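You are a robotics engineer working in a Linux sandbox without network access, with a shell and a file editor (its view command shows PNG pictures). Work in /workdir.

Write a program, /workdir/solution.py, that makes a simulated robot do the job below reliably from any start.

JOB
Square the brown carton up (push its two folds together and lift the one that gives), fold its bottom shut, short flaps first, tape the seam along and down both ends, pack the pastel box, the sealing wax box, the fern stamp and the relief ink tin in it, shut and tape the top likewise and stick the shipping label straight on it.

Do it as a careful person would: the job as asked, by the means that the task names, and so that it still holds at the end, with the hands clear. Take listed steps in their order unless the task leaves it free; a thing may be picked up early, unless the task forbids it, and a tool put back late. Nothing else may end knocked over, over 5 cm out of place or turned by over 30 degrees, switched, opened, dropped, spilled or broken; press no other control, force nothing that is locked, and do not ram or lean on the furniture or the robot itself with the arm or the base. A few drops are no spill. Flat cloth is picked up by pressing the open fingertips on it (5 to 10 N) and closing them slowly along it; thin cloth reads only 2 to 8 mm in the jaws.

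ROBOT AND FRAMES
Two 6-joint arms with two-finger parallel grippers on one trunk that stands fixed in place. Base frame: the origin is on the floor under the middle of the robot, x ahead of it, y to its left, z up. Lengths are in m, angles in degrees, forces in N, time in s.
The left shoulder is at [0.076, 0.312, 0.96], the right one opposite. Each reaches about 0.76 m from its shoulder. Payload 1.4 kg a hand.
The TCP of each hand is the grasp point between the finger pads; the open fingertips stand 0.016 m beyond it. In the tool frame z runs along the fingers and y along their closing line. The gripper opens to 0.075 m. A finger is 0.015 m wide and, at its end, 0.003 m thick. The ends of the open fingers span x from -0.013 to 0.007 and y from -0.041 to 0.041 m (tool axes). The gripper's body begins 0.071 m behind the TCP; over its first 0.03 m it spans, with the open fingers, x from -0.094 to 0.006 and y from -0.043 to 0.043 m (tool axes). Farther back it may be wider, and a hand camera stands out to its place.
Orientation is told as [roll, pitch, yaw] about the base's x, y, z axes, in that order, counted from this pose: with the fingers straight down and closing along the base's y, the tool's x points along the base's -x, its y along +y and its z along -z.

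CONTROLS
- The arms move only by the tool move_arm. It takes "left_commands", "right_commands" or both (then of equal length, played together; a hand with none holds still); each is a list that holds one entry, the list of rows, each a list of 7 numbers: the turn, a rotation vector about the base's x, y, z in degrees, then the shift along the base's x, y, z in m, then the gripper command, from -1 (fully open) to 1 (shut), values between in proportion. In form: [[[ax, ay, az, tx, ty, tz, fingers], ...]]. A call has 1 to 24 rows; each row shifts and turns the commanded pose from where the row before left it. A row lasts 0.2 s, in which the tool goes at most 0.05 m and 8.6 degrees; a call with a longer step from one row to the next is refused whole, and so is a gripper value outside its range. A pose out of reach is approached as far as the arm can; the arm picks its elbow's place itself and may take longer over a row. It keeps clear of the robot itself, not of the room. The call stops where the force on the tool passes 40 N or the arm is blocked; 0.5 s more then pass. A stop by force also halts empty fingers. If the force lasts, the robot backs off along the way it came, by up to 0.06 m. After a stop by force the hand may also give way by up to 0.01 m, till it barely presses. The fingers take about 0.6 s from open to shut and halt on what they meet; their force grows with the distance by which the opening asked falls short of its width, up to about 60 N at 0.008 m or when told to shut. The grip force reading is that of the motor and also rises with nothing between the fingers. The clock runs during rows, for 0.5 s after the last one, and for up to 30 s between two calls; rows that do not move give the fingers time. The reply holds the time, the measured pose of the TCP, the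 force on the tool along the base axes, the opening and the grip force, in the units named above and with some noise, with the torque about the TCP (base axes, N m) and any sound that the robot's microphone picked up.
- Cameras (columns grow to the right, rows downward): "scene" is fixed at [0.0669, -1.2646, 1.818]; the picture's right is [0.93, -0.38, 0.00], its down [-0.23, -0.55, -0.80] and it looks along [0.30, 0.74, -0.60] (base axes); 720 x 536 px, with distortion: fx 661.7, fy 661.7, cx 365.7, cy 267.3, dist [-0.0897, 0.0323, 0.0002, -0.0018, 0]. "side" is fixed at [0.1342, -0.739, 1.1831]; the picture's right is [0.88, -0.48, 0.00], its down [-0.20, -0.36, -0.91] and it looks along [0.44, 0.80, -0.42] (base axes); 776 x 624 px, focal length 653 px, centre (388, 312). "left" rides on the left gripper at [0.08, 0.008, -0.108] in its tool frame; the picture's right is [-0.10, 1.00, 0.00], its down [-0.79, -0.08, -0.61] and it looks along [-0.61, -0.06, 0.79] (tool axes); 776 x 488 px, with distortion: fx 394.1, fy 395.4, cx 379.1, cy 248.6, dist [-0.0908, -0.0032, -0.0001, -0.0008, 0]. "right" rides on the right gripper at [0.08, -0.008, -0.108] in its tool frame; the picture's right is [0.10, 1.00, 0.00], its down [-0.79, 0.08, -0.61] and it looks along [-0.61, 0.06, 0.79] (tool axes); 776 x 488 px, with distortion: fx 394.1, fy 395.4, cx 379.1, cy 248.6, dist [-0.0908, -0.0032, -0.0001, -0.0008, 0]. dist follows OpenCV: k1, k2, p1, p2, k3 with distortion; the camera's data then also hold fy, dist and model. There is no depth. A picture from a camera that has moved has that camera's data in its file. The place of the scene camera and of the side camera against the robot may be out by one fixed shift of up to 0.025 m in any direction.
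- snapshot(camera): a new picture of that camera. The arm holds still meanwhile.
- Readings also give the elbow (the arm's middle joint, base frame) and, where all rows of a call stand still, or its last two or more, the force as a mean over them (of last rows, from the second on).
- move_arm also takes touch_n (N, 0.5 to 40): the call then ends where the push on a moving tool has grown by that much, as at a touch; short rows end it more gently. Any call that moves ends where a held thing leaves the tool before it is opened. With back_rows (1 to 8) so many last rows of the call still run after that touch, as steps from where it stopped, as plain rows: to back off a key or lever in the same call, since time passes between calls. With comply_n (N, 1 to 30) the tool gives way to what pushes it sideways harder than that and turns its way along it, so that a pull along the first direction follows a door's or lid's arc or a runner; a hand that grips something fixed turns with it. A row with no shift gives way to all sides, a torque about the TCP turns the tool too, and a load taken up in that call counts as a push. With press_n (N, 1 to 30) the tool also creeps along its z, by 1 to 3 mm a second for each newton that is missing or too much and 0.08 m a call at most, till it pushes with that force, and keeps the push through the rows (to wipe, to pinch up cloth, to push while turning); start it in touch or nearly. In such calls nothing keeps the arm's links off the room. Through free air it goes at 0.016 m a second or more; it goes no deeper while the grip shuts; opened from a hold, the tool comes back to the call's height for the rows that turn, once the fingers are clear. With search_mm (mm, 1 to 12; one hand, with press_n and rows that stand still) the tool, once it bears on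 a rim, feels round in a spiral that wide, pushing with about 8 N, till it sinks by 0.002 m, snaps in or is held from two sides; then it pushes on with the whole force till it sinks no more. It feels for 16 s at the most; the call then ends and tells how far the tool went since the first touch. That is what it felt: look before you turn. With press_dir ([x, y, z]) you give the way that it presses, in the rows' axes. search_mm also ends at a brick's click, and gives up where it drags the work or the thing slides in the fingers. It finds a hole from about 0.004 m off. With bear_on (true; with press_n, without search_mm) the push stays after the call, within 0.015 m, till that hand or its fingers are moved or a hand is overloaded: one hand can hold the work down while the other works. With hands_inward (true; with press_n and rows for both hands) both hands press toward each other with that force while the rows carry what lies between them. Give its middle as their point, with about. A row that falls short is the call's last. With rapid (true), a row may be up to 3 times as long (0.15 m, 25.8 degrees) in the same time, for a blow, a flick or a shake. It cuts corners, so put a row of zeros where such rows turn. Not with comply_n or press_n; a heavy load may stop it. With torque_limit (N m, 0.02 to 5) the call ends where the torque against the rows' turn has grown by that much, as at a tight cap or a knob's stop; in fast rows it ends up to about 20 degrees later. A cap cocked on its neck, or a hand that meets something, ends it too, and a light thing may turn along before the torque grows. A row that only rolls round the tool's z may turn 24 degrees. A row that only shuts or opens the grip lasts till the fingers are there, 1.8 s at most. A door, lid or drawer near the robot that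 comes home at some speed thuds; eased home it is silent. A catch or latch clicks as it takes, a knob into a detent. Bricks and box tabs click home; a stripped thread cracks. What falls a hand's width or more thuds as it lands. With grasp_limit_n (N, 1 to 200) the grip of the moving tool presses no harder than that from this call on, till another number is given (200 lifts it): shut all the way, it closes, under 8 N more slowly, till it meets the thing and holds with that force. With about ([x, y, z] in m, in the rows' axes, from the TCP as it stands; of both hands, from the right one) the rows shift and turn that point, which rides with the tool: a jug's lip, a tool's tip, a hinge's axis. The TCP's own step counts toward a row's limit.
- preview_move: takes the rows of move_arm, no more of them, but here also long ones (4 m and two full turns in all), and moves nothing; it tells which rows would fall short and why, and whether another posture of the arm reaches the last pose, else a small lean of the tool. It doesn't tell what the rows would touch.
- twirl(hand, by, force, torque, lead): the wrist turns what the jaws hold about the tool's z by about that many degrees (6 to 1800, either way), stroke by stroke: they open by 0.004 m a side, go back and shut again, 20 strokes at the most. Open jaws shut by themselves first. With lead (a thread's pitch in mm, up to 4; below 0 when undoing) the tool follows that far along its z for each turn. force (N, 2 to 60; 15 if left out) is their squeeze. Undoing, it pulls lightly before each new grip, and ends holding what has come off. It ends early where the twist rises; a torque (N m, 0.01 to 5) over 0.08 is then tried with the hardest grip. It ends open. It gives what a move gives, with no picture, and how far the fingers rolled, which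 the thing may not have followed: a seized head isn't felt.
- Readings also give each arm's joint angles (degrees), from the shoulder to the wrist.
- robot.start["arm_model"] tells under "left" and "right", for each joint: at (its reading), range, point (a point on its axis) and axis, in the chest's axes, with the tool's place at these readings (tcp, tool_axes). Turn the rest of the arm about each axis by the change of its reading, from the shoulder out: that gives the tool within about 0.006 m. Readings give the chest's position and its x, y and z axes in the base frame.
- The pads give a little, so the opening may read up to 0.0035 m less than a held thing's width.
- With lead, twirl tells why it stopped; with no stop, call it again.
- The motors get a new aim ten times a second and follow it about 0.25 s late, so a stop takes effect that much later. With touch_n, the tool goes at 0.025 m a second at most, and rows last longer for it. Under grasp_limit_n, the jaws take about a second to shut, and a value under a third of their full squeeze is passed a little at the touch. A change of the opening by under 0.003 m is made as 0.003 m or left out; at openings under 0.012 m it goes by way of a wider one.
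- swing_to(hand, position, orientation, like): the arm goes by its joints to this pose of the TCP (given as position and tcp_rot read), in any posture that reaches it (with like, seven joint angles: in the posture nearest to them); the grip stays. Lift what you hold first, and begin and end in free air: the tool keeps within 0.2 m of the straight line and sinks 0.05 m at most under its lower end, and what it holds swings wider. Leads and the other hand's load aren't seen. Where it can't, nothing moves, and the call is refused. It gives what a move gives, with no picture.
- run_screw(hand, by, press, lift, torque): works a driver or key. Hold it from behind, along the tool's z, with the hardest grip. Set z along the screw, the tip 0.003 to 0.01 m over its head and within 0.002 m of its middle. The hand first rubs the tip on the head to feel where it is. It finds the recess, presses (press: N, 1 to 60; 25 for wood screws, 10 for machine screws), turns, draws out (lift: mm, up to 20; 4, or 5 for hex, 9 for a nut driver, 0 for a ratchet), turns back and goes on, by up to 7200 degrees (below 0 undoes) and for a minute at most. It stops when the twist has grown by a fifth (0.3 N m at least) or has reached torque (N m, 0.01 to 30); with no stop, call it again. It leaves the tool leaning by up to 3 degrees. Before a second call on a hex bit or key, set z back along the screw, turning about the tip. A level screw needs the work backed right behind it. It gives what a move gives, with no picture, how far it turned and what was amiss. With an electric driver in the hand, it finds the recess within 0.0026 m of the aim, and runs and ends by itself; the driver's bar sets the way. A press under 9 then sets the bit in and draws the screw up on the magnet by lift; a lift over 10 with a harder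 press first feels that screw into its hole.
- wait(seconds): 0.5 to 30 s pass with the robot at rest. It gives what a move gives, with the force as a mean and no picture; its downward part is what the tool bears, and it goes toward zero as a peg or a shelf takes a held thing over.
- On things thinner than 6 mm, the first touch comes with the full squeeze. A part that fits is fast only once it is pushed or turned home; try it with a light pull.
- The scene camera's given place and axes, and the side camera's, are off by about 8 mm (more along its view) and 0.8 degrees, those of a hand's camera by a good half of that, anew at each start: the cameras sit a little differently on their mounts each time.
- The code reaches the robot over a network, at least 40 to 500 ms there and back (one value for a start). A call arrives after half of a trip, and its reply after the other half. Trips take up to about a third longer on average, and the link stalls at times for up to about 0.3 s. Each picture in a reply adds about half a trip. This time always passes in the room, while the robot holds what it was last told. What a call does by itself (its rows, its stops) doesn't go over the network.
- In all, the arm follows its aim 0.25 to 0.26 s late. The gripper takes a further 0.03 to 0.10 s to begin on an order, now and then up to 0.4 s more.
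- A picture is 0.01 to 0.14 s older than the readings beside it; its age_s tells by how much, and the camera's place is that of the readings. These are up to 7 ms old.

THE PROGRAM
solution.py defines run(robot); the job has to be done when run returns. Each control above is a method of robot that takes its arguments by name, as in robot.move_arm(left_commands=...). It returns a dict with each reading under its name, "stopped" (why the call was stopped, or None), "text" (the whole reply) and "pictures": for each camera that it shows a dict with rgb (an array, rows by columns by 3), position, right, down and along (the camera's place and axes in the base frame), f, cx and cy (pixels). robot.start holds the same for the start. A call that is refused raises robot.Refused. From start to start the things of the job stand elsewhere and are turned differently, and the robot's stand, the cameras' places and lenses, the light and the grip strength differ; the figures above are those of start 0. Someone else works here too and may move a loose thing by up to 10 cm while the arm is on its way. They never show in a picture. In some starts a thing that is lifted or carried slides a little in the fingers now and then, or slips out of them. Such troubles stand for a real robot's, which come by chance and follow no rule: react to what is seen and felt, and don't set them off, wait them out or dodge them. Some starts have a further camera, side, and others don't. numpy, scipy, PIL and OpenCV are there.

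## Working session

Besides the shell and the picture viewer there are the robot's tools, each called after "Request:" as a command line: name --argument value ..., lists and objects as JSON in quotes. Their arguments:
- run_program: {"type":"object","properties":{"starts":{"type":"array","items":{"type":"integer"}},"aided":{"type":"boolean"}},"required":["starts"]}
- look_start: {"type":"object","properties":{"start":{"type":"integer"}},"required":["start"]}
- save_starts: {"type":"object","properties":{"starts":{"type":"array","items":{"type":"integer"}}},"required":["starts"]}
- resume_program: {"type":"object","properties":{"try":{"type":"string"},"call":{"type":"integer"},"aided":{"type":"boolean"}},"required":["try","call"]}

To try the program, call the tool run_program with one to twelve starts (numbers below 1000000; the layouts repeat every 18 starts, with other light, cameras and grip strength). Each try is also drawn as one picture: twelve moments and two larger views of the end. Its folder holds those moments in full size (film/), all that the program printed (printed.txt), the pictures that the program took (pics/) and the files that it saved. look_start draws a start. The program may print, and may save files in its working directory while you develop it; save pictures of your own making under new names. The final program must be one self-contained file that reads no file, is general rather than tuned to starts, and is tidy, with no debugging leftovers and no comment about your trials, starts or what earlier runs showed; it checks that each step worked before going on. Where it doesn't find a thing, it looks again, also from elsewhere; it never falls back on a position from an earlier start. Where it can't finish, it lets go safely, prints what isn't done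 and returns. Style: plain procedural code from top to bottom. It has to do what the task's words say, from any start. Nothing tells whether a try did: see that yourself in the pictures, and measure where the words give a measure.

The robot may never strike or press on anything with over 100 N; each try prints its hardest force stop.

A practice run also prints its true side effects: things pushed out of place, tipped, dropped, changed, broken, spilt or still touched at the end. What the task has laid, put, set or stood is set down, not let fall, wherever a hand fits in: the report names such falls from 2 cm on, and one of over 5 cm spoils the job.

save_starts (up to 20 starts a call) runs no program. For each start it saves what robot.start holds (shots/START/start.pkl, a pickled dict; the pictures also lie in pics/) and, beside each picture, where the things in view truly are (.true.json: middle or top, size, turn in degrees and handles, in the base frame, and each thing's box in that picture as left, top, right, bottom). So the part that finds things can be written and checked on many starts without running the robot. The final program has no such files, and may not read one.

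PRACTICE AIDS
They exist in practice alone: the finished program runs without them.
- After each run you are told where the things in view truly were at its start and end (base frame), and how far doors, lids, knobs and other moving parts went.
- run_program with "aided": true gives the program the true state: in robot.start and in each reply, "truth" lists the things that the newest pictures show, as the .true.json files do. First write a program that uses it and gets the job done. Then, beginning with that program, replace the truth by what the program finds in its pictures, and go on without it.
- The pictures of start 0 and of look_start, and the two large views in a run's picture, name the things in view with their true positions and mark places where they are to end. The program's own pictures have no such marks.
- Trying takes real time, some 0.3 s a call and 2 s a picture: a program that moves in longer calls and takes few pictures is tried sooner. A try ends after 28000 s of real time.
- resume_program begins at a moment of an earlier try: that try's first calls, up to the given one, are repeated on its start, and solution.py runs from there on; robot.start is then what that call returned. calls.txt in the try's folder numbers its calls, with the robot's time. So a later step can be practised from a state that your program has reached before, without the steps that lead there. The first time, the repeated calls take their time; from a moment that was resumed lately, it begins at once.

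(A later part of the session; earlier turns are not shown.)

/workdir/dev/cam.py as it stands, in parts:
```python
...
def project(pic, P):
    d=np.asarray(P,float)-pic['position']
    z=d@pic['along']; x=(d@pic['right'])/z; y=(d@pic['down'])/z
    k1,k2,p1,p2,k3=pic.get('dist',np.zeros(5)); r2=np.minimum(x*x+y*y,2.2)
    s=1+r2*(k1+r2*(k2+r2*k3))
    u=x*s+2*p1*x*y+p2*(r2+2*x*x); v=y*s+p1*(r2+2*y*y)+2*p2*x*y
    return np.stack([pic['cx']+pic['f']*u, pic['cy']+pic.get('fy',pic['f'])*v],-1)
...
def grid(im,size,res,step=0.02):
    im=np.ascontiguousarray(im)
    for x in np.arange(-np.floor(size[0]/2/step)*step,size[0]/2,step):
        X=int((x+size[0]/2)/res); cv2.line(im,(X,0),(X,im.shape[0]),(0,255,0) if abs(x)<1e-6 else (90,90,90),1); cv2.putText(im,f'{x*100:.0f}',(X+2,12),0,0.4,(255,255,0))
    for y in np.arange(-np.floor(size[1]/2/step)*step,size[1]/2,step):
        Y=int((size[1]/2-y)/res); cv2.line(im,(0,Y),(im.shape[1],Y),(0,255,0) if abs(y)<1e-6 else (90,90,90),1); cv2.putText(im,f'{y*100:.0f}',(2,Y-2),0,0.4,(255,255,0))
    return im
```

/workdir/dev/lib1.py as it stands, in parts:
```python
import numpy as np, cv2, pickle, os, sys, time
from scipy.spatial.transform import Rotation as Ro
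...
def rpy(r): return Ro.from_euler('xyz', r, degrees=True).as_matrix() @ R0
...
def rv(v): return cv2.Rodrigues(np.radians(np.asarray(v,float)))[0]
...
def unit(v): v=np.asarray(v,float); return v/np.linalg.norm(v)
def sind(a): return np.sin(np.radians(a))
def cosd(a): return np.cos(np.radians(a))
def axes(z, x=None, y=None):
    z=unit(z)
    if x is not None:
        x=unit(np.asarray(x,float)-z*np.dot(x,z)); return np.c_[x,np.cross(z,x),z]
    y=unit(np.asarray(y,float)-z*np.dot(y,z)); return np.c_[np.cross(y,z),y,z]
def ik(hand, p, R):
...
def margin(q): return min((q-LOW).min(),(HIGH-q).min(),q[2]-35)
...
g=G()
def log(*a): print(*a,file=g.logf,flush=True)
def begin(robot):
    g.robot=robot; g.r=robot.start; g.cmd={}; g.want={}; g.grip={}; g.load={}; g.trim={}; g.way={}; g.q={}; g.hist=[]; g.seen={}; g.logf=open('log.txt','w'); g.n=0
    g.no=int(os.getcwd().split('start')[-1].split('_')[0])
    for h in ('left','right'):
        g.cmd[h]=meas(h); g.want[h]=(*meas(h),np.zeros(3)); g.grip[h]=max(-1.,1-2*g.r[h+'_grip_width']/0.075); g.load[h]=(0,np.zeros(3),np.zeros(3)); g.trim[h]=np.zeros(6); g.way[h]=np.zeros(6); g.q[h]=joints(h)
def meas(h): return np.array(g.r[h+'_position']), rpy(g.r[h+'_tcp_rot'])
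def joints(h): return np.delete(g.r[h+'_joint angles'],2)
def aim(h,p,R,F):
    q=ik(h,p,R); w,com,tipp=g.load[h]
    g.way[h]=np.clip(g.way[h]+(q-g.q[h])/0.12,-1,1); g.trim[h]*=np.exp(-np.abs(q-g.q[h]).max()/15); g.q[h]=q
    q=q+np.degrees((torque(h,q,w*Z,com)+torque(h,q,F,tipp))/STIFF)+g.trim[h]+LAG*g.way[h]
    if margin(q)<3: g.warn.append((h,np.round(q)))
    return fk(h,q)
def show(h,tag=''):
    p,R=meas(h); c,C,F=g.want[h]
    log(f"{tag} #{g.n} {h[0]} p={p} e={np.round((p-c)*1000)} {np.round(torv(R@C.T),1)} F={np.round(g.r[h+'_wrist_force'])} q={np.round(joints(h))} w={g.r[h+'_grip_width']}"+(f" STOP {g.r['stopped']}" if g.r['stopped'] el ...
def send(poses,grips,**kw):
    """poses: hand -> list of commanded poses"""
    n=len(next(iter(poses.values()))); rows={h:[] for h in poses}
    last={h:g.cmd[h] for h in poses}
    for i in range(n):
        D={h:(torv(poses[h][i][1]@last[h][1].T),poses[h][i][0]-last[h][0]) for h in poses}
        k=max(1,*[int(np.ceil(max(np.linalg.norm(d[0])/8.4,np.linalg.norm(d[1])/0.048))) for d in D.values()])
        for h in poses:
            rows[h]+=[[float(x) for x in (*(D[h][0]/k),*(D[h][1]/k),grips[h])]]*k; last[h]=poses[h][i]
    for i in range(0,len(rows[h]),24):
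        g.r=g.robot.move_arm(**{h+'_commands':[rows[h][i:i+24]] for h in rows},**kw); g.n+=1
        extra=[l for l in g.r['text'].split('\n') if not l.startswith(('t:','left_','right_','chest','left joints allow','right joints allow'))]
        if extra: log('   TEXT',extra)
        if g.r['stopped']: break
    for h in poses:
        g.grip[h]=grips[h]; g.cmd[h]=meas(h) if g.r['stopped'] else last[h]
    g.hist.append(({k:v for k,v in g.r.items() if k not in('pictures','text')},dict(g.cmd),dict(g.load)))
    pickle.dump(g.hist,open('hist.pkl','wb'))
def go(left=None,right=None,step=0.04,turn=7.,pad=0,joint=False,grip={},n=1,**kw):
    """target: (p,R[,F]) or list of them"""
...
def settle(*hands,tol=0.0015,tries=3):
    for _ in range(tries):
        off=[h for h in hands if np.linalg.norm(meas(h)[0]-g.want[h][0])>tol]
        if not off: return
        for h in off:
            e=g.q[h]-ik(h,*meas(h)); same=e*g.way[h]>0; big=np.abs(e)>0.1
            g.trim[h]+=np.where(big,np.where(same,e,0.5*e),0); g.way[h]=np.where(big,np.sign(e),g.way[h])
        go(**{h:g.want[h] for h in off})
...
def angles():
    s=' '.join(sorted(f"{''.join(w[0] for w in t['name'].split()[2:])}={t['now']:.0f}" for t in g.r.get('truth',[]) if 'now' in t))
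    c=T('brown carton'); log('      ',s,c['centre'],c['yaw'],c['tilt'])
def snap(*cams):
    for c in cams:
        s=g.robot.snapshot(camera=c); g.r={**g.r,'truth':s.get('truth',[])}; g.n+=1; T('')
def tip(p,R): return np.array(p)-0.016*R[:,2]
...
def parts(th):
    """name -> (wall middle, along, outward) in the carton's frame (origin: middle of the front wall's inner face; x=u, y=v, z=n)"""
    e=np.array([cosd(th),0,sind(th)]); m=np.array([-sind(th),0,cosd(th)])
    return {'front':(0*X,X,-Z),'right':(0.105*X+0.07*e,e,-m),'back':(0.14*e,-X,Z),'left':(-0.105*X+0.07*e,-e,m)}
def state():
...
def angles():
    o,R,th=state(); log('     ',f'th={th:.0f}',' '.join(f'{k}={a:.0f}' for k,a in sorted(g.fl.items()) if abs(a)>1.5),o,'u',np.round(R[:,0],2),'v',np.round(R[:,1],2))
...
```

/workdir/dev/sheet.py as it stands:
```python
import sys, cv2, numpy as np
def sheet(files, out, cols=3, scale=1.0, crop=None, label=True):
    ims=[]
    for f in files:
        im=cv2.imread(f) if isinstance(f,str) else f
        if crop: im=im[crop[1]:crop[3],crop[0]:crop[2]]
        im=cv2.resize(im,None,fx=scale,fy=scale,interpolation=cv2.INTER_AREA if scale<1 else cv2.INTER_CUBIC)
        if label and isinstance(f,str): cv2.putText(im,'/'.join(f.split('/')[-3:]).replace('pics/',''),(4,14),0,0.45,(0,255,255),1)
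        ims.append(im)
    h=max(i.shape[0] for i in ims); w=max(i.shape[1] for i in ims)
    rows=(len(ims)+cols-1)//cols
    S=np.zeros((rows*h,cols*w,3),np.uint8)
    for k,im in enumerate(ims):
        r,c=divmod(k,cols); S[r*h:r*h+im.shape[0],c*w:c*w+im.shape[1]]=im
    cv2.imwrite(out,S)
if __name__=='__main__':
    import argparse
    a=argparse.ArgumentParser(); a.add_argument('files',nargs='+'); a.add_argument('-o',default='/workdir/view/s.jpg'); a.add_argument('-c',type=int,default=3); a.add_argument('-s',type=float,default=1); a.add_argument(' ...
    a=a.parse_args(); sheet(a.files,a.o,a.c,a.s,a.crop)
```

View /workdir/start0/pics/000_scene.png

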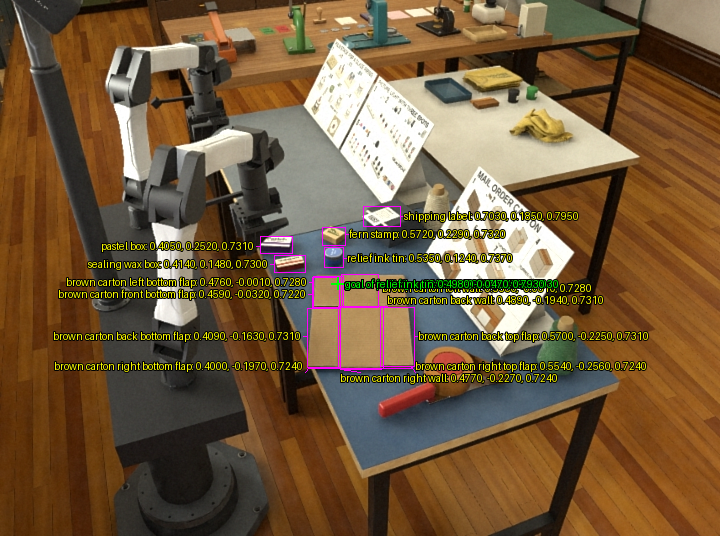

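View /workdir/view/layouts.jpg

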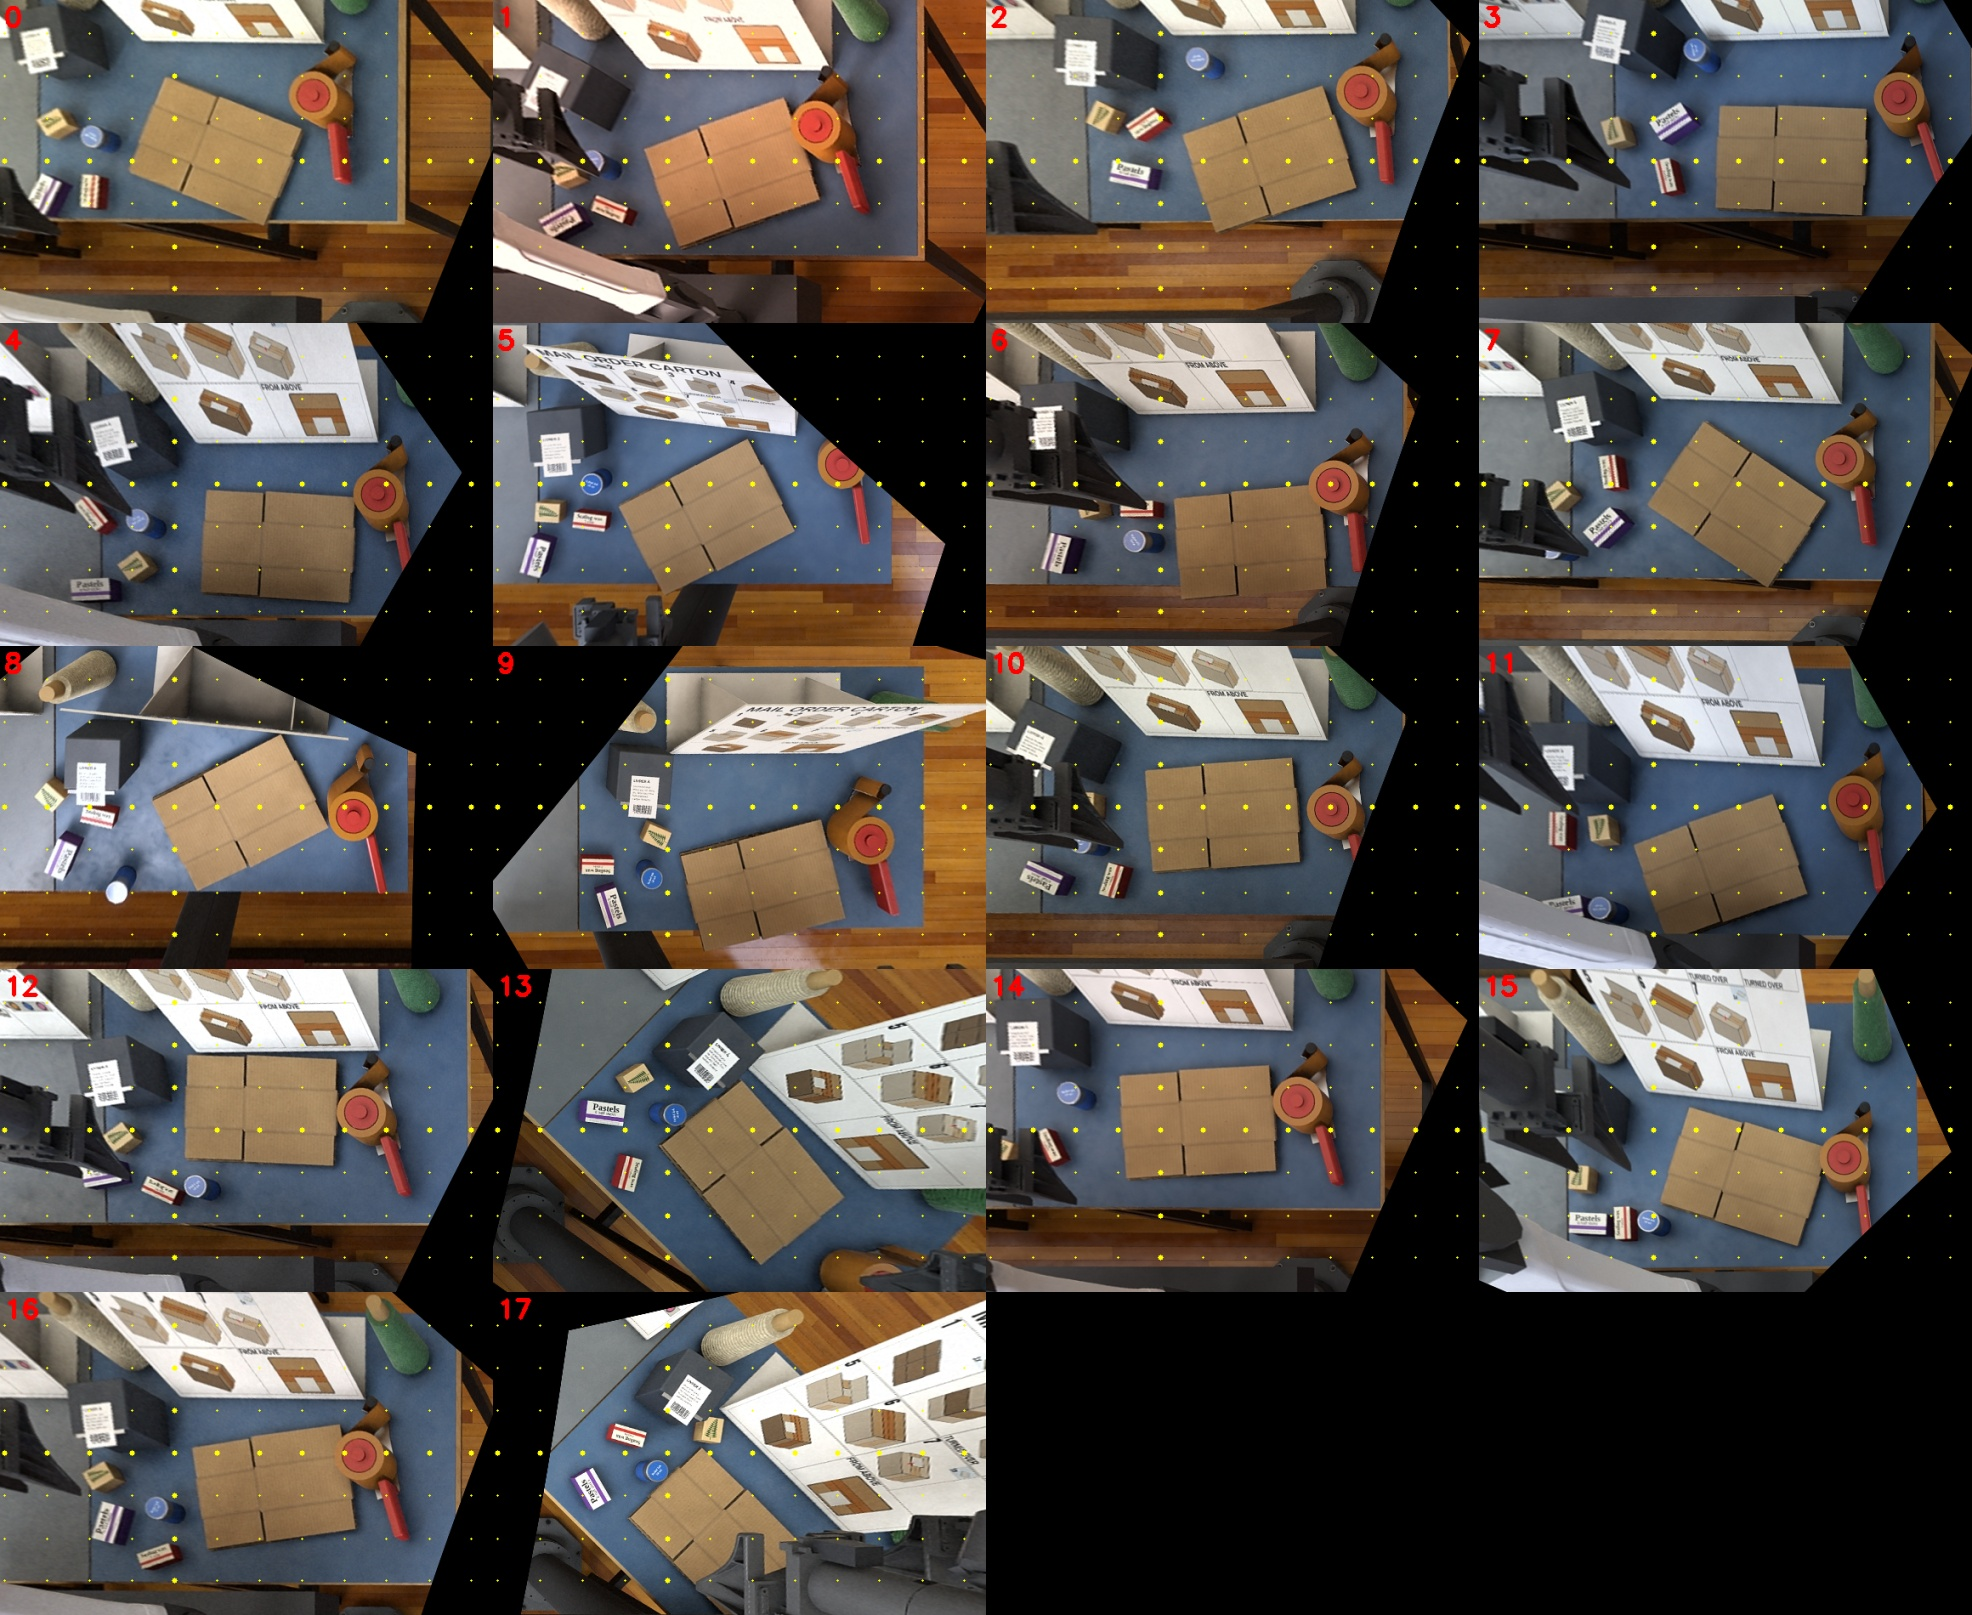

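```bash
cd /workdir; cat runs/017_start0/calls.txt | cut -c1-100 | sed -n 20,50p; ls runs/017_start0/pics runs/017_start0; python3 -c "
import json
d=json.load(open('shots/0/pics/000_scene.true.json'))
for t in (d if isinstance(d,list) else d['things']): print(t)
" | cut -c1-330
```

```text
20 36.5 s move_arm
21 39.2 s move_arm
22 42.6 s move_arm
23 45.2 s move_arm
24 47.3 s move_arm
25 49.6 s move_arm
26 53.4 s move_arm
27 55.4 s move_arm
28 55.9 s snapshot
29 60.4 s move_arm
30 62.2 s move_arm
31 64.2 s move_arm
32 66.8 s move_arm
33 69.0 s move_arm
34 71.9 s move_arm
35 73.7 s move_arm
36 74.1 s snapshot
37 75.6 s move_arm
38 77.7 s move_arm
39 79.3 s move_arm
40 81.7 s move_arm
41 82.2 s snapshot
42 84.8 s move_arm
43 86.0 s move_arm
44 87.2 s move_arm
45 88.8 s move_arm
46 90.6 s move_arm
47 92.0 s move_arm
48 93.4 s move_arm
49 94.8 s move_arm
50 96.3 s move_arm
runs/017_start0:
calls.txt
film
film.png
hist.pkl
log.txt
pics
printed.txt
solution.py

runs/017_start0/pics:
000_left.json
000_left.png
000_right.json
000_right.png
000_scene.json
000_scene.png
000_side.json
000_side.png
037_scene.json
037_scene.png
047_scene.json
047_scene.png
053_scene.json
053_scene.png
070_left.json
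070_left.png
071_scene.json
071_scene.png
072_side.json
072_side.png
074_scene.json
074_scene.png
{'name': 'brown carton', 'centre': [0.54, -0.063, 0.722], 'size': [0.21, 0.101, 0.004], 'yaw': -111.0, 'tilt': 0, 'foot_top_z': [0.72, 0.723]}
{'name': 'pastel box', 'centre': [0.405, 0.252, 0.731], 'size': [0.085, 0.048, 0.022], 'yaw': -26.0, 'tilt': 0, 'foot_top_z': [0.72, 0.742], 'box': [260, 236, 292, 253]}
{'name': 'brown carton inside', 'top': [0.498, -0.047, 0.793], 'size': [0.198, 0.128], 'yaw': -111.0}
{'name': 'sealing wax box', 'centre': [0.414, 0.148, 0.73], 'size': [0.075, 0.036, 0.02], 'yaw': -4.0, 'tilt': 0, 'foot_top_z': [0.72, 0.74], 'box': [274, 255, 305, 272]}
{'name': 'fern stamp', 'centre': [0.572, 0.229, 0.732], 'size': [0.044, 0.056, 0.024], 'yaw': -149.0, 'tilt': 0, 'foot_top_z': [0.72, 0.744], 'box': [322, 227, 345, 245]}
{'name': 'relief ink tin', 'centre': [0.535, 0.124, 0.737], 'size': [0.05, 0.05, 0.035], 'yaw': 62.0, 'tilt': 0, 'foot_top_z': [0.72, 0.755], 'box': [324, 247, 343, 267]}
{'name': 'shipping label', 'centre': [0.703, 0.185, 0.795], 'size': [0.06, 0.09, 0.0], 'yaw': -78.0, 'tilt': 0, 'foot_top_z': [0.794, 0.796], 'box': [363, 206, 400, 226]}
{'name': 'brown carton back bottom flap', 'centre': [0.409, -0.163, 0.731], 'handles': [[0.371, -0.185, 0.731]], 'moves': 'turns', 'axis': [-0.36, -0.93, 0.0], 'pivot': [0.442, -0.176, 0.731], 'now': 0.0, 'shut_open': [90.0, 0.0], 'box': [307, 308, 340, 367]}
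{'name': 'brown carton front bottom flap', 'centre': [0.459, -0.032, 0.722], 'handles': [[0.446, 0.009, 0.722]], 'moves': 'turns', 'axis': [0.36, 0.93, 0.0], 'pivot': [0.493, -0.045, 0.722], 'now': 0.0, 'shut_open': [90.0, 0.0], 'box': [312, 277, 339, 308]}
{'name': 'brown carton right bottom flap', 'centre': [0.4, -0.197, 0.724], 'handles': [[0.383, -0.166, 0.723]], 'moves': 'turns', 'axis': [0.36, 0.93, -0.03], 'pivot': [0.433, -0.21, 0.724], 'now': -0.0, 'shut_open': [90.0, 0.0], 'box': [309, 367, 338, 368]}
{'name': 'brown carton left bottom flap', 'centre': [0.476, -0.001, 0.728], 'handles': [[0.442, -0.012, 0.729]], 'moves': 'turns', 'axis': [-0.36, -0.93, 0.03], 'pivot': [0.509, -0.014, 0.728], 'now': 0.0, 'shut_open': [90.0, 0.0], 'box': [313, 276, 343, 307]}
{'name': 'brown carton back wall', 'centre': [0.489, -0.194, 0.731], 'moves': 'turns', 'axis': [-0.93, 0.36, 0.0], 'pivot': [0.452, -0.292, 0.729], 'now': 178.0, 'shut_open': [90.0, 0.0], 'box': [338, 306, 383, 368]}
{'name': 'brown carton right wall', 'centre': [0.477, -0.227, 0.724], 'moves': 'turns', 'axis': [-0.93, 0.36, 0.0], 'pivot': [0.502, -0.161, 0.723], 'now': 2.0, 'shut_open': [90.0, 0.0], 'box': [340, 368, 381, 369]}
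{'name': 'brown carton left wall', 'centre': [0.553, -0.031, 0.728], 'moves': 'turns', 'axis': [-0.93, 0.36, 0.0], 'pivot': [0.527, -0.096, 0.729], 'now': 2.0, 'shut_open': [90.0, 0.0], 'box': [341, 274, 378, 307]}
{'name': 'brown carton back top flap', 'centre': [0.57, -0.225, 0.731], 'handles': [[0.595, -0.235, 0.731]], 'moves': 'turns', 'axis': [0.36, 0.93, 0.0], 'pivot': [0.537, -0.212, 0.731], 'now': 0.0, 'shut_open': [90.0, 0.0], 'box': [380, 307, 414, 366]}
{'name': 'brown carton right top flap', 'centre': [0.554, -0.256, 0.724], 'handles': [[0.579, -0.266, 0.724]], 'moves': 'turns', 'axis': [-0.36, -0.93, 0.03], 'pivot': [0.52, -0.244, 0.724], 'now': -0.0, 'shut_open': [90.0, 0.0], 'box': [383, 366, 411, 368]}
```

```bash
cd /workdir; python3 dev/sheet.py runs/017_start0/pics/037_scene.png runs/017_start0/pics/047_scene.png runs/017_start0/pics/072_side.png runs/017_start0/pics/070_left.png -c 2 -s 1 -o view/b.jpg; ls runs/017_start0/film; dev/lg2 runs/017_start0/log.txt | sed -n 55,75p
```

```text
00_0s.png
01_12s.png
02_24s.png
03_34s.png
04_45s.png
05_56s.png
06_62s.png
07_74s.png
08_82s.png
09_95s.png
10_103s.png
11_109s.png
 #29 l p=[567 079 797] e=[-2 1 -1] [-0.1 -0.1 -0 ] F=[0 1 3]
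 #29 r p=[455 -196 799] e=[-0 2 -0] [-0.2 0.2 -0.2] F=[-1 -1 4]
 #30 l p=[557 054 795] e=[0 4 -3] [0.5 0 0.5] F=[1 2 0]
 #30 r p=[465 -173 797] e=[-2 -3 -2] [-0.1 0.4 -0.5] F=[-3 -2 1]
 th=71 lb=3 [583 -077 724] u [-0.6 -0.8 -0 ] v [0.8 -0.6 -0 ]
 #31 l p=[549 041 799] e=[-8 -10 1] [-1 0.4 -1.7] F=[3 3 -1]
 #31 r p=[467 -0.16 801] e=[-0 10 2] [1.4 -0.4 1.5] F=[-2 -5 1]
 th=93 lb=11 [577 -098 724] u [-0.52 -0.85 0.01] v [0.85 -0.52 -0 ]
 #32 l p=[504 031 862] e=[-13 -12 -4] [-1.6 2.1 -2.2] F=[2 4 -3]
 #32 r p=[451 -172 876] e=[2 13 11] [2.1 -1.8 2.8] F=[1 -2 -3]
 th=101 lb=10 rb=9 [535 -101 0.76 ] u [-0.33 -0.95 0 ] v [0.9 -0.31 -0.31]
 #33 l p=[471 013 904] e=[-13 -21 4] [-3.6 1.2 -3 ] F=[-4 4 -1]
 #33 r p=[436 -0.18 906] e=[-1 19 6] [3.8 -0.9 2.7] F=[-4 -2 0]
 th=117 fb=-2 lb=6 rb=8 [531 -109 777] u [-0.18 -0.94 -0.3 ] v [0.97 -0.12 -0.2 ]
 #34 l p=[435 -0 911] e=[-3 -22 8] [-4.2 -0.5 -0.9] F=[1 2 -1]
 #34 r p=[423 -195 912] e=[-4 21 8] [4.4 1.1 0 ] F=[-8 0 0]
 th=119 fb=-2 lb=6 rb=3 [508 -113 778] u [-0.09 -0.93 -0.35] v [0.98 -0.03 -0.17]
 #35 l p=[424 -002 889] e=[-1 -20 10] [-4.3 -0.7 -0.3] F=[-9 3 -0]
 #35 r p=[0.42 -198 887] e=[-4 21 8] [4.3 1.5 -0.9] F=[-8 -0 -0]
 th=118 fb=-2 lb=5 [513 -113 764] u [-0.02 -0.93 -0.36] v [1 0 -0.05]
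 #37 l p=[424 -002 883] e=[-0 -21 7] [-4.2 -0.5 -0.4] F=[0 0 1]
```

View /workdir/view/b.jpg

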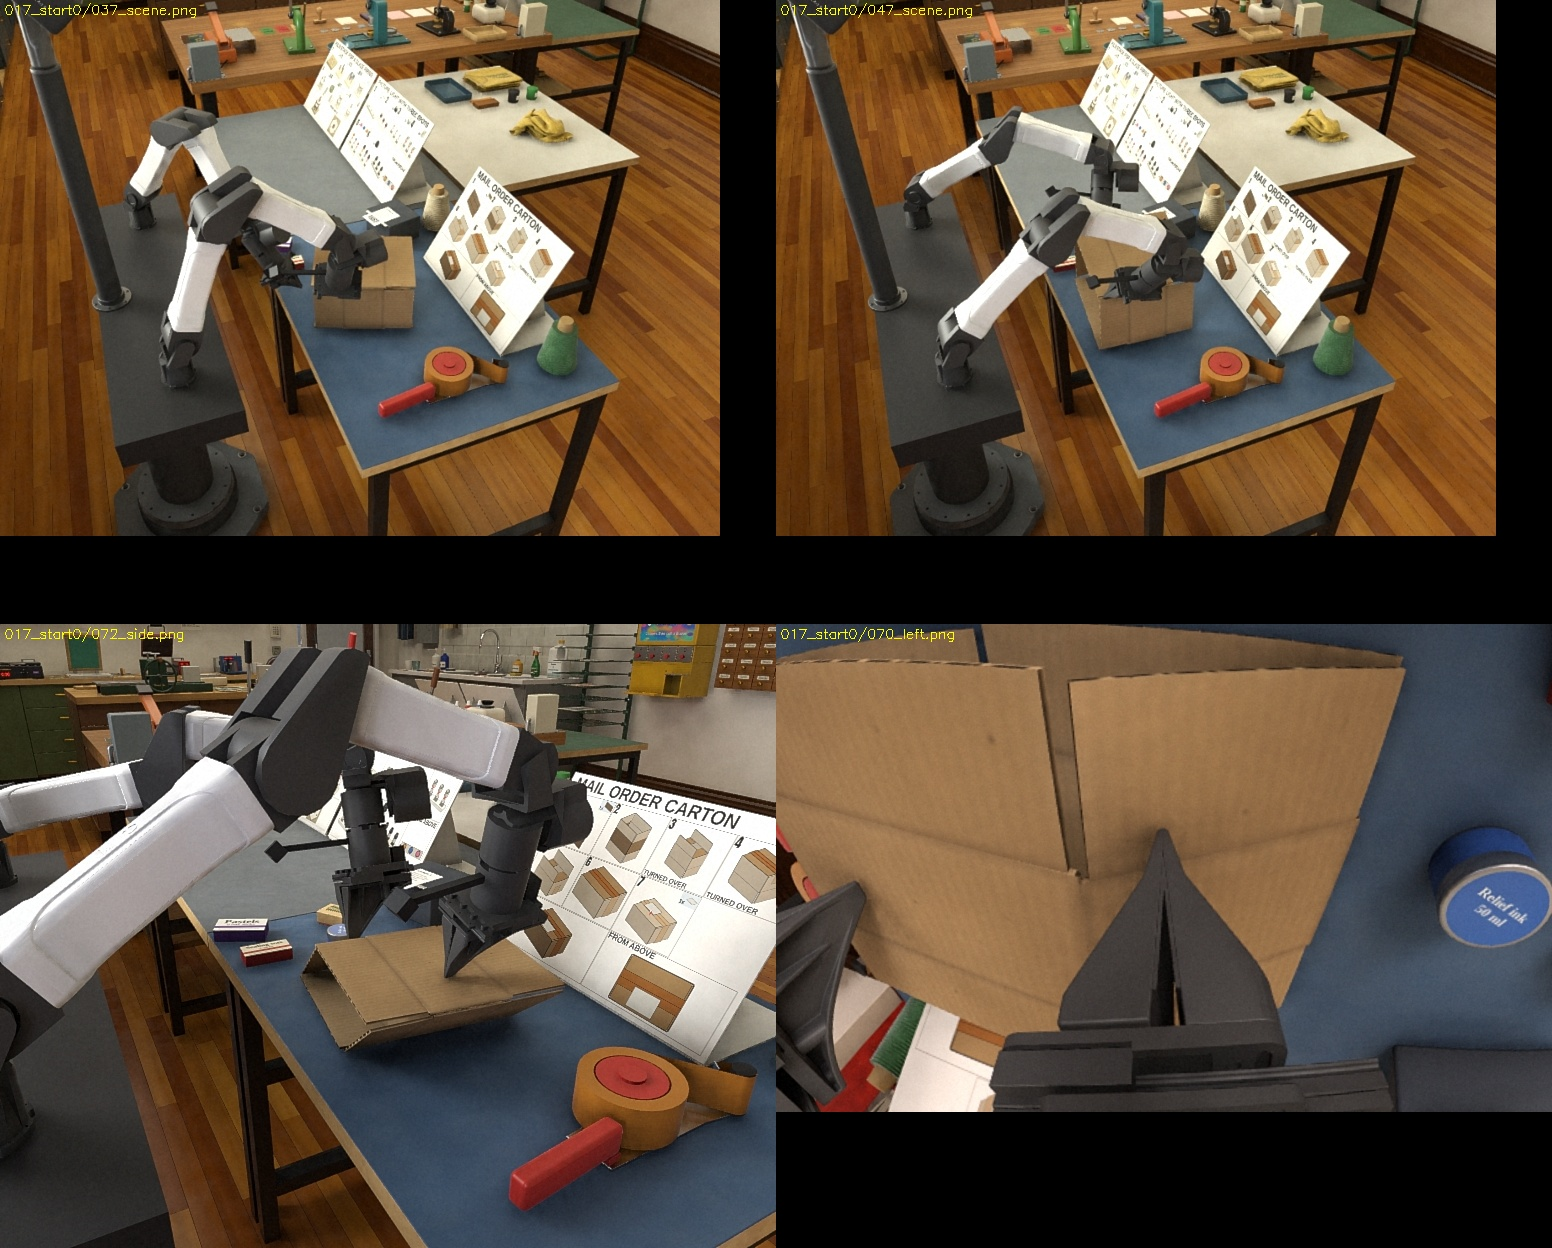

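```bash
cd /workdir; cat dev/truecam.py | head -40; cat runs/017_start0/pics/072_side.json | head -c 700; echo; ls runs/014_start0/pics | grep -E "side|scene" | head; ls runs/01[0-6]*/pics/*side.png | grep -v 000_ | wc -l; ls runs/0*/pics/*side.png | grep -v 000_ | tr '\n' ' ' | sed 's/runs\///g; s/\/pics//g; s/_side.png//g'
```

```text
import sys,pickle,json,itertools; sys.path.insert(0,'/workdir/dev')
from cam import *; from lib0 import *
from scipy.optimize import least_squares
def moved(pic,x):
    R=rv(x[3:6]); return {**pic,'position':pic['position']+x[:3]/1000,'right':R@pic['right'],'down':R@pic['down'],'along':R@pic['along']}
def truecam(s,c):
    d=pickle.load(open(f'/workdir/shots/{s}/start.pkl','rb')); pic=d['pictures'][c]; H,W=pic['rgb'].shape[:2]
    T=json.load(open(f'/workdir/shots/{s}/pics/000_{c}.true.json'))['things']; O=[]
    for t in T:
        if 'box' in t and 'size' in t and 'centre' in t and 'tin' not in t['name']:
            P=np.array(list(itertools.product((-.5,.5),repeat=3)))*t['size']@rv([0,0,t['yaw']]).T+t['centre']
            b=np.array(t['box'],float); ok=np.array([b[0]>1,b[1]>1,b[2]<W-2,b[3]<H-2])
            O.append((P,b,ok))
    def f(x):
        p=moved(pic,x); r=[x[:3]/10,x[3:]/4]
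        for P,b,ok in O:
            u=project(p,P); r.append((np.r_[u.min(0),u.max(0)]+0.5-b)*ok)
        return np.concatenate(r)
    o=least_squares(f,np.zeros(6),loss='soft_l1')
    return d,pic,o.x,len(O),np.sqrt(np.mean(o.fun[6:]**2)) if O else 0
if __name__=='__main__':
  for s in range(18):
    out=f'{s:2d}'
    for c in ('left','right','scene'):
        d,pic,x,n,e=truecam(s,c); out+=f' | {c[0]} n={n} e={e:.1f} '+' '.join(f'{a:5.1f}' for a in x)
    print(out)
{"position": [0.1342, -0.739, 1.1831], "right": [0.8779, -0.4788, 0.0], "down": [-0.1989, -0.3648, -0.9096], "along": [0.4355, 0.7986, -0.4155], "f": 653.3, "cx": 388.0, "cy": 312.0, "age_s": 0.051}
000_scene.json
000_scene.png
000_side.json
000_side.png
035_scene.json
035_scene.png
041_scene.json
041_scene.png
2
003_start10/011 003_start10/024 003_start10/030 003_start6/021 003_start6/030 003_start6/038 003_start6/044 004_start11/029 004_start11/037 004_start29/025 004_start29/033 005_start0/035 005_start0/043 005_start5/028 005_start5/036 016_start0/055 016_start0/064 017_start0/072 
```

```bash
cd /workdir; cat > dev/hull.py <<'E'
import sys,json,pickle; sys.path.insert(0,'/workdir/dev')
from lib1 import *; from cam import project
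def load(p):
    d=json.load(open(p.replace('.png','.json'))); d={k:np.array(v) if isinstance(v,list) else v for k,v in d.items()}; d['rgb']=cv2.imread(p); return d
def view(pic,p,R,res=0.0006):
    """picture resampled on the tool's x-z plane"""
    xs=np.arange(-0.14,0.14,res); zs=np.arange(-0.27,0.04,res)
    P=p+xs[None,:,None]*R[:,0]+zs[:,None,None]*R[:,2]
    m=project(pic,P).astype(np.float32); im=cv2.remap(pic['rgb'],m[...,0],m[...,1],cv2.INTER_CUBIC)
    im=(255*(im/255.)**0.6).astype(np.uint8)
    for x in np.arange(-0.12,0.13,0.02):
        a=int((x+0.14)/res); cv2.line(im,(a,0),(a,im.shape[0]),(0,255,0) if abs(x)<1e-6 else (0,160,160),1); cv2.putText(im,f'{x*100:.0f}',(a+2,12),0,0.4,(0,0,255))
    for z in np.arange(-0.26,0.03,0.02):
        a=int((z+0.27)/res); cv2.line(im,(0,a),(im.shape[1],a),(0,255,0) if abs(z)<1e-6 else (0,160,160),1); cv2.putText(im,f'{z*100:.0f}',(2,a-2),0,0.4,(0,0,255))
    return im
out=[]
for s in range(18):
    d=pickle.load(open(f'shots/{s}/start.pkl','rb'))
    for c in ('side','scene'):
      if c not in d['pictures']: continue
      for h in ('right','left'):
        p=np.array(d[h+'_position']); R=rpy(d[h+'_tcp_rot']); pic=dict(d['pictures'][c]); pic['rgb']=pic['rgb'][...,::-1].copy()
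        e=p-0.1*R[:,2]-pic['position']; u=project(pic,np.array([p,p-0.2*R[:,2]]))
        if (u>10).all() and (u<[700,520]).all(): out.append((abs(unit(e)@R[:,1])/np.linalg.norm(e)**0.5,s,c,h,view(pic,p,R)))
out.sort(key=lambda o:-o[0]); print([o[:4] for o in out[:6]])
cv2.imwrite('view/b.jpg',np.hstack([o[4] for o in out[:3]]))
E
python3 dev/hull.py
```

```text
[(np.float64(1.1569456689466553), 0, 'side', 'right'), (np.float64(1.1339336979152344), 2, 'scene', 'right'), (np.float64(1.1185605233957816), 6, 'scene', 'right'), (np.float64(1.0331652498305235), 3, 'scene', 'right'), (np.float64(1.0004391424507713), 10, 'scene', 'right'), (np.float64(0.9748321295389297), 11, 'scene', 'right')]
```

View /workdir/view/b.jpg

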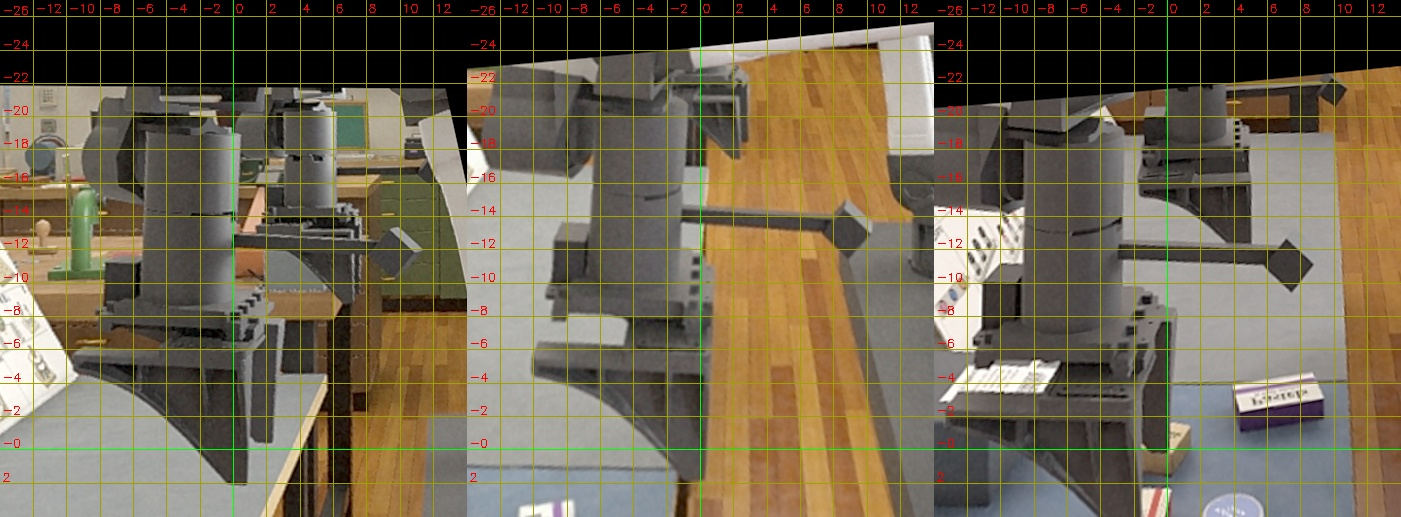

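```bash
cd /workdir; cat >> dev/lib1.py <<'E'
def hull(w=0):
    P=[]
    for z,x0,t in ((0.016,-0.008,0.003),(0.008,-0.014,0.0045),(0,-0.02,0.006),(-0.01,-0.029,0.008),(-0.02,-0.038,0.011),(-0.03,-0.05,0.015),(-0.04,-0.065,0.02),(-0.048,-0.08,0.024),(-0.055,-0.094,0.027),(-0.068,-0.094,0.027)):
        for s in (-1,1):
            for x in np.linspace(x0,0.007,2+int(-x0/0.02)): P+=[(x,s*w/2,z),(x,s*(w/2+t*(1 if x>-0.03 else 0.6)),z)]
    P+=[(x,y,z) for x in (-0.094,-0.06,-0.03,0.006) for y in (-0.043,-0.02,0.02,0.043) for z in (-0.071,-0.101)]
    P+=[(-0.044+0.031*cosd(a),0.031*sind(a),z) for a in range(0,360,45) for z in (-0.125,-0.15,-0.175,-0.2)]
    P+=[(0.085+a,y,-0.113+b) for a,b in ((0.016,0),(-0.016,0),(0,0.016),(0,-0.016)) for y in (-0.03,0,0.03)]+[(x,0,-0.118) for x in (0,0.025,0.05)]
    return np.array(P)
def sdf(P,c,R,half):
    d=np.abs((P-c)@R)-half; return np.linalg.norm(np.maximum(d,0),axis=-1)+np.minimum(d.max(-1),0)
def panels(o,R,th=90,fl={}):
    out={}
    for k,(c,a,n) in parts(th).items():
        c=c+0.00175*n; L=0.105 if k in('front','back') else 0.07; h=0.0507 if L>0.1 else 0.0467
        out[k]=(o+R@c,R@np.c_[a,Y,n],np.array([L,h,0.00175]))
        for e,s in (('t',Y),('b',-Y)):
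            an=fl.get(k[0]+e,0); r=s*cosd(an)-n*sind(an)
            out[k[0]+e]=(o+R@(c+s*h+0.0356*r),R@np.c_[a,r,np.cross(a,r)],np.array([L-0.0035,0.0356,0.00175]))
    return out
E
cat > dev/s1.py <<'E'
import sys; sys.path.insert(0,'/workdir/dev')
from lib1 import *; import itertools
res=[]
Hs=hull(0.04)
def frame(c,psi,k):
    u=rv(Z*psi)@-Y; R=rv(-u*90*k)@np.c_[u,np.cross(Z,u),Z]
    z=0.72+0.122*sind(90*k)+0.0735*cosd(90*k)
    return np.array([c[0],c[1],z])-0.07*R[:,2],R
for h,fl,a,cs,s,dep in itertools.product(('left','right'),('bb','lb','rb'),range(-60,61,10),(1,-1),(-0.6,-0.3,0,0.3,0.6),(0.012,)):
    c,Rf,half=panels(np.zeros(3),np.eye(3))[fl]
    al=X if fl=='bb' else Z; nn=Z if fl=='bb' else X
    Rt=axes(Y*cosd(a)+al*sind(a),y=cs*nn); pt=c-(0.0356-dep)*Y+s*half[0]*al
    P=pt+Hs@Rt.T
    cl=min(sdf(P,*b).min() for k,b in panels(np.zeros(3),np.eye(3)).items() if k!=fl)
    P0=pt+hull(0)[hull(0)[:,2]<-0.06]@Rt.T; cl=min(cl,sdf(P0,c,Rf,half).min())
    if cl<0.006: continue
    row=[]
    for c0 in ((0.40,-0.15),(0.45,-0.15),(0.52,-0.15)):
        bestm=(-99,)
        for p0,p1 in itertools.product((-20,0,20),(-20,0,20)):
            m=99
            for k in (0,0.33,0.66,1):
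                o,R=frame(np.array(c0)*(1-k)+k*np.array([0.42,-0.12]),p0+(p1-p0)*k,k)
                m=min(m,margin(ik(h,o+R@pt,R@Rt)))
                if k==0 and (o+P@R.T)[:,2].min()<0.73: m=-50
            bestm=max(bestm,(round(m),p0,p1))
        row.append(bestm)
    res.append((min(r[0] for r in row),h,fl,a,cs,s,round(cl*1000),row))
res.sort(reverse=True)
for r in res[:30]: print(r)
E
python3 dev/s1.py
```

```text
(13, 'left', 'bb', 50, 1, 0, 20, [(13, 20, 20), (15, 20, 20), (20, 20, 20)])
(13, 'left', 'bb', 40, 1, -0.3, 36, [(13, 20, 20), (15, 20, 20), (19, 20, 20)])
(13, 'left', 'bb', 30, 1, -0.6, 27, [(13, 20, 20), (14, 20, 20), (14, 20, 20)])
(8, 'left', 'bb', 60, 1, 0, 16, [(8, 20, 20), (10, 20, 20), (16, 20, 20)])
(7, 'left', 'bb', 50, 1, -0.3, 26, [(7, 20, 20), (9, 20, 20), (14, 20, 20)])
(7, 'left', 'bb', 40, 1, 0, 22, [(7, 20, 20), (7, 20, 20), (7, 20, 20)])
(7, 'left', 'bb', 40, 1, -0.6, 22, [(7, 20, 20), (9, 20, 20), (13, 20, 20)])
(2, 'left', 'bb', 60, 1, -0.3, 16, [(2, 20, 20), (5, 20, 20), (10, 20, 20)])
(1, 'left', 'bb', 50, 1, -0.6, 15, [(1, 20, 20), (3, 20, 20), (8, 20, 20)])
(-4, 'left', 'bb', 60, 1, -0.6, 8, [(-4, 20, 20), (-1, 20, 20), (4, 20, 20)])
(-13, 'left', 'bb', 30, 1, -0.3, 43, [(-13, 20, 20), (-13, 20, 20), (-13, 20, 20)])
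(-15, 'left', 'lb', -10, 1, 0.3, 40, [(-15, 20, 20), (-6, 20, 20), (-6, 20, 20)])
(-16, 'right', 'bb', -20, -1, -0.6, 23, [(-16, -20, 20), (-12, -20, 20), (-5, -20, -20)])
(-16, 'left', 'lb', -10, 1, 0.6, 20, [(-16, 20, 20), (-10, 20, 20), (-10, 20, 20)])
(-17, 'right', 'bb', -10, -1, -0.3, 43, [(-17, -20, 20), (-12, -20, -20), (-10, -20, -20)])
(-21, 'right', 'bb', 10, -1, -0.6, 6, [(-21, 0, 20), (-21, 0, 20), (-21, 0, 20)])
(-21, 'right', 'bb', -10, -1, -0.6, 19, [(-21, -20, 20), (-21, -20, 20), (-21, 0, 20)])
(-21, 'left', 'rb', -10, 1, 0.6, 20, [(-21, 0, 20), (-21, 20, 20), (-21, 20, 20)])
(-21, 'left', 'rb', -10, 1, 0.3, 40, [(-21, 0, 20), (-21, 20, 20), (-21, 20, 20)])
(-21, 'left', 'rb', -20, 1, 0.6, 16, [(-21, 20, 20), (-21, 20, 20), (-21, 20, 20)])
(-21, 'left', 'rb', -20, 1, 0.3, 35, [(-21, 20, 20), (-21, 20, 20), (-21, 20, 20)])
(-21, 'left', 'rb', -30, 1, 0.6, 11, [(-21, 20, 20), (-21, 20, 20), (-21, 20, 20)])
(-21, 'left', 'rb', -30, 1, 0.3, 28, [(-21, 20, 20), (-21, 20, 20), (-21, 20, 20)])
(-21, 'left', 'rb', -30, 1, 0, 43, [(-21, 20, 20), (-21, 20, 20), (-21, 20, 20)])
(-21, 'left', 'bb', 40, 1, 0.6, 8, [(-21, 20, 20), (-21, 20, 20), (-21, 20, 20)])
(-21, 'left', 'bb', 40, 1, 0.3, 8, [(-21, 20, 20), (-21, 20, 20), (-21, 20, 20)])
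(-21, 'left', 'bb', 30, 1, 0.6, 27, [(-21, 20, 20), (-21, 20, 20), (-21, 20, 20)])
(-21, 'left', 'bb', 30, 1, 0.3, 30, [(-21, 20, 20), (-21, 20, 20), (-21, 20, 20)])
(-21, 'left', 'bb', 30, 1, 0, 36, [(-21, 20, 20), (-21, 20, 20), (-21, 20, 20)])
(-21, 'left', 'bb', 20, 1, 0.6, 23, [(-21, 20, 20), (-21, 20, 20), (-21, 20, 20)])
```

```bash
cd /workdir; python3 - <<'E'
s=open('dev/lib1.py').read()
s=s.replace("""g.way[h]=np.zeros(6); g.q[h]=joints(h)
""","""g.way[h]=np.zeros(6); g.q[h]=joints(h)
    if g.r['t']>0:
        import glob
        for f in sorted(glob.glob(f'/workdir/runs/*_start{g.no}/hist.pkl'),reverse=True):
            try: H=pickle.load(open(f,'rb'))
            except Exception: continue
            m=[e for e in H if abs(e[0]['t']-g.r['t'])<0.35 and all(np.abs(np.array(e[0][h+'_position'])-g.r[h+'_position']).max()<0.002 for h in g.cmd)]
            if m:
                e=m[0]; g.cmd=dict(e[1]); g.load=dict(e[2])
                if len(e)>3: g.__dict__.update(e[3])
                log('resumed',f,e[0]['t'],g.r['t']); break
        else: log('NO MATCH')
""")
s=s.replace("dict(g.cmd),dict(g.load)))","dict(g.cmd),dict(g.load),copy.deepcopy({k:v for k,v in g.__dict__.items() if k in('want','grip','trim','way','q','n','m','seen','th')})))")
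s=s.replace("import numpy as np, cv2, pickle,","import numpy as np, cv2, copy, pickle,")
s=s.replace("g.seen={}; g.logf","g.seen={}; g.m={}; g.logf")
open('dev/lib1.py','w').write(s)
E
cat > dev/m2.py <<'E'
def box():
    o,R,th=state(); return o+R@[0.07*cosd(th),0,0.07*sind(th)],R,th
def both(f): return dict(left=f(1),right=f(-1))
def standup(c1,psi1):
    o,R,th=state(); c=box()[0]; u=unit(R[:,0]*[1,1,0]); psi0=np.degrees(np.arctan2(u[0],-u[1]))
    Rt=axes(Y*cosd(45)+X*sind(45),y=Z); pt=np.array([0.07*cosd(th)-0.012,-0.122+0.016,0.0718])
    def at(k,lift=0,back=0):
        u=rv(Z*(psi0+(psi1-psi0)*min(1,1.5*k)))@-Y; R=rv(-u*90*k)@np.c_[u,np.cross(Z,u),Z]
        m=c+(c1-c)*k; m[2]=0.72+0.122*sind(90*k)+0.0735*cosd(90*k)+lift
        return m+R@(pt-back*Rt[:,2]),R@Rt
    go(right=(np.array([0.36,-0.36,1.0]),rpy([0,-20,0])),left=(at(0,0,0.09)[0]+0.03*Z,at(0)[1]),grip={'left':-0.3,'right':1},joint=True)
    go(left=at(0,0,0.05)); settle('left',tol=0.003)
    go(left=at(0),step=0.015); angles(); snap('left')
    go(grip={'left':1},n=4); angles()
    for ks in ((0.1,0.2,0.33),(0.5,0.66),(0.8,0.9,1)):
        go(left=[at(k,0.012) for k in ks],step=0.025,turn=6); angles()
    snap('scene')
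    go(left=at(1,-0.002),step=0.005); angles()
    go(grip={'left':-0.3},n=4); angles()
    go(left=at(1,0,0.07)); angles()
def upright():
    c,R,th=box(); up=R[:,1]*np.sign(R[2,1]); a=unit(-R[:,0]*[1,1,0]); a=a*np.sign(a[1])
    return c,a,np.cross(a,Z),th
def shorts(angs):
    c,a,f,th=upright()
    def push(s,ang,gap=0,up=0):
        r=Z*cosd(ang)-s*a*sind(ang); n=s*a*cosd(ang)+Z*sind(ang); lean=38
        R=axes(-Z*cosd(lean)-s*a*sind(lean),x=s*a)
        return tip(c+0.0467*Z+s*0.1068*a+0.055*r+(0.007+gap)*n+up*Z,R),R
    go(**both(lambda s:[push(s,0,0.04,0.06),push(s,0,0.02)]),grip={'left':1,'right':1},joint=True); settle('left','right',tol=0.003); angles()
    for an in angs:
        go(**both(lambda s:push(s,an)),step=0.008); angles()
        if an==max(angs): snap('left','scene','side')
    go(**both(lambda s:push(s,0,0.02,0.05)),step=0.02); angles(); snap('scene')
def run(robot):
    begin(robot)
    for h in g.load: g.load[h]=(0,np.zeros(3),np.array([0,0,0.014]))
    snap('scene')
    standup(np.array([0.43,-0.12,0]),20)
    shorts((0,15,30,45,60,75,90,105,120,135,120,105,90,75,60,45,30,15,0))
E
cat dev/lib1.py dev/m2.py > solution.py
```

```text
(no output)
```

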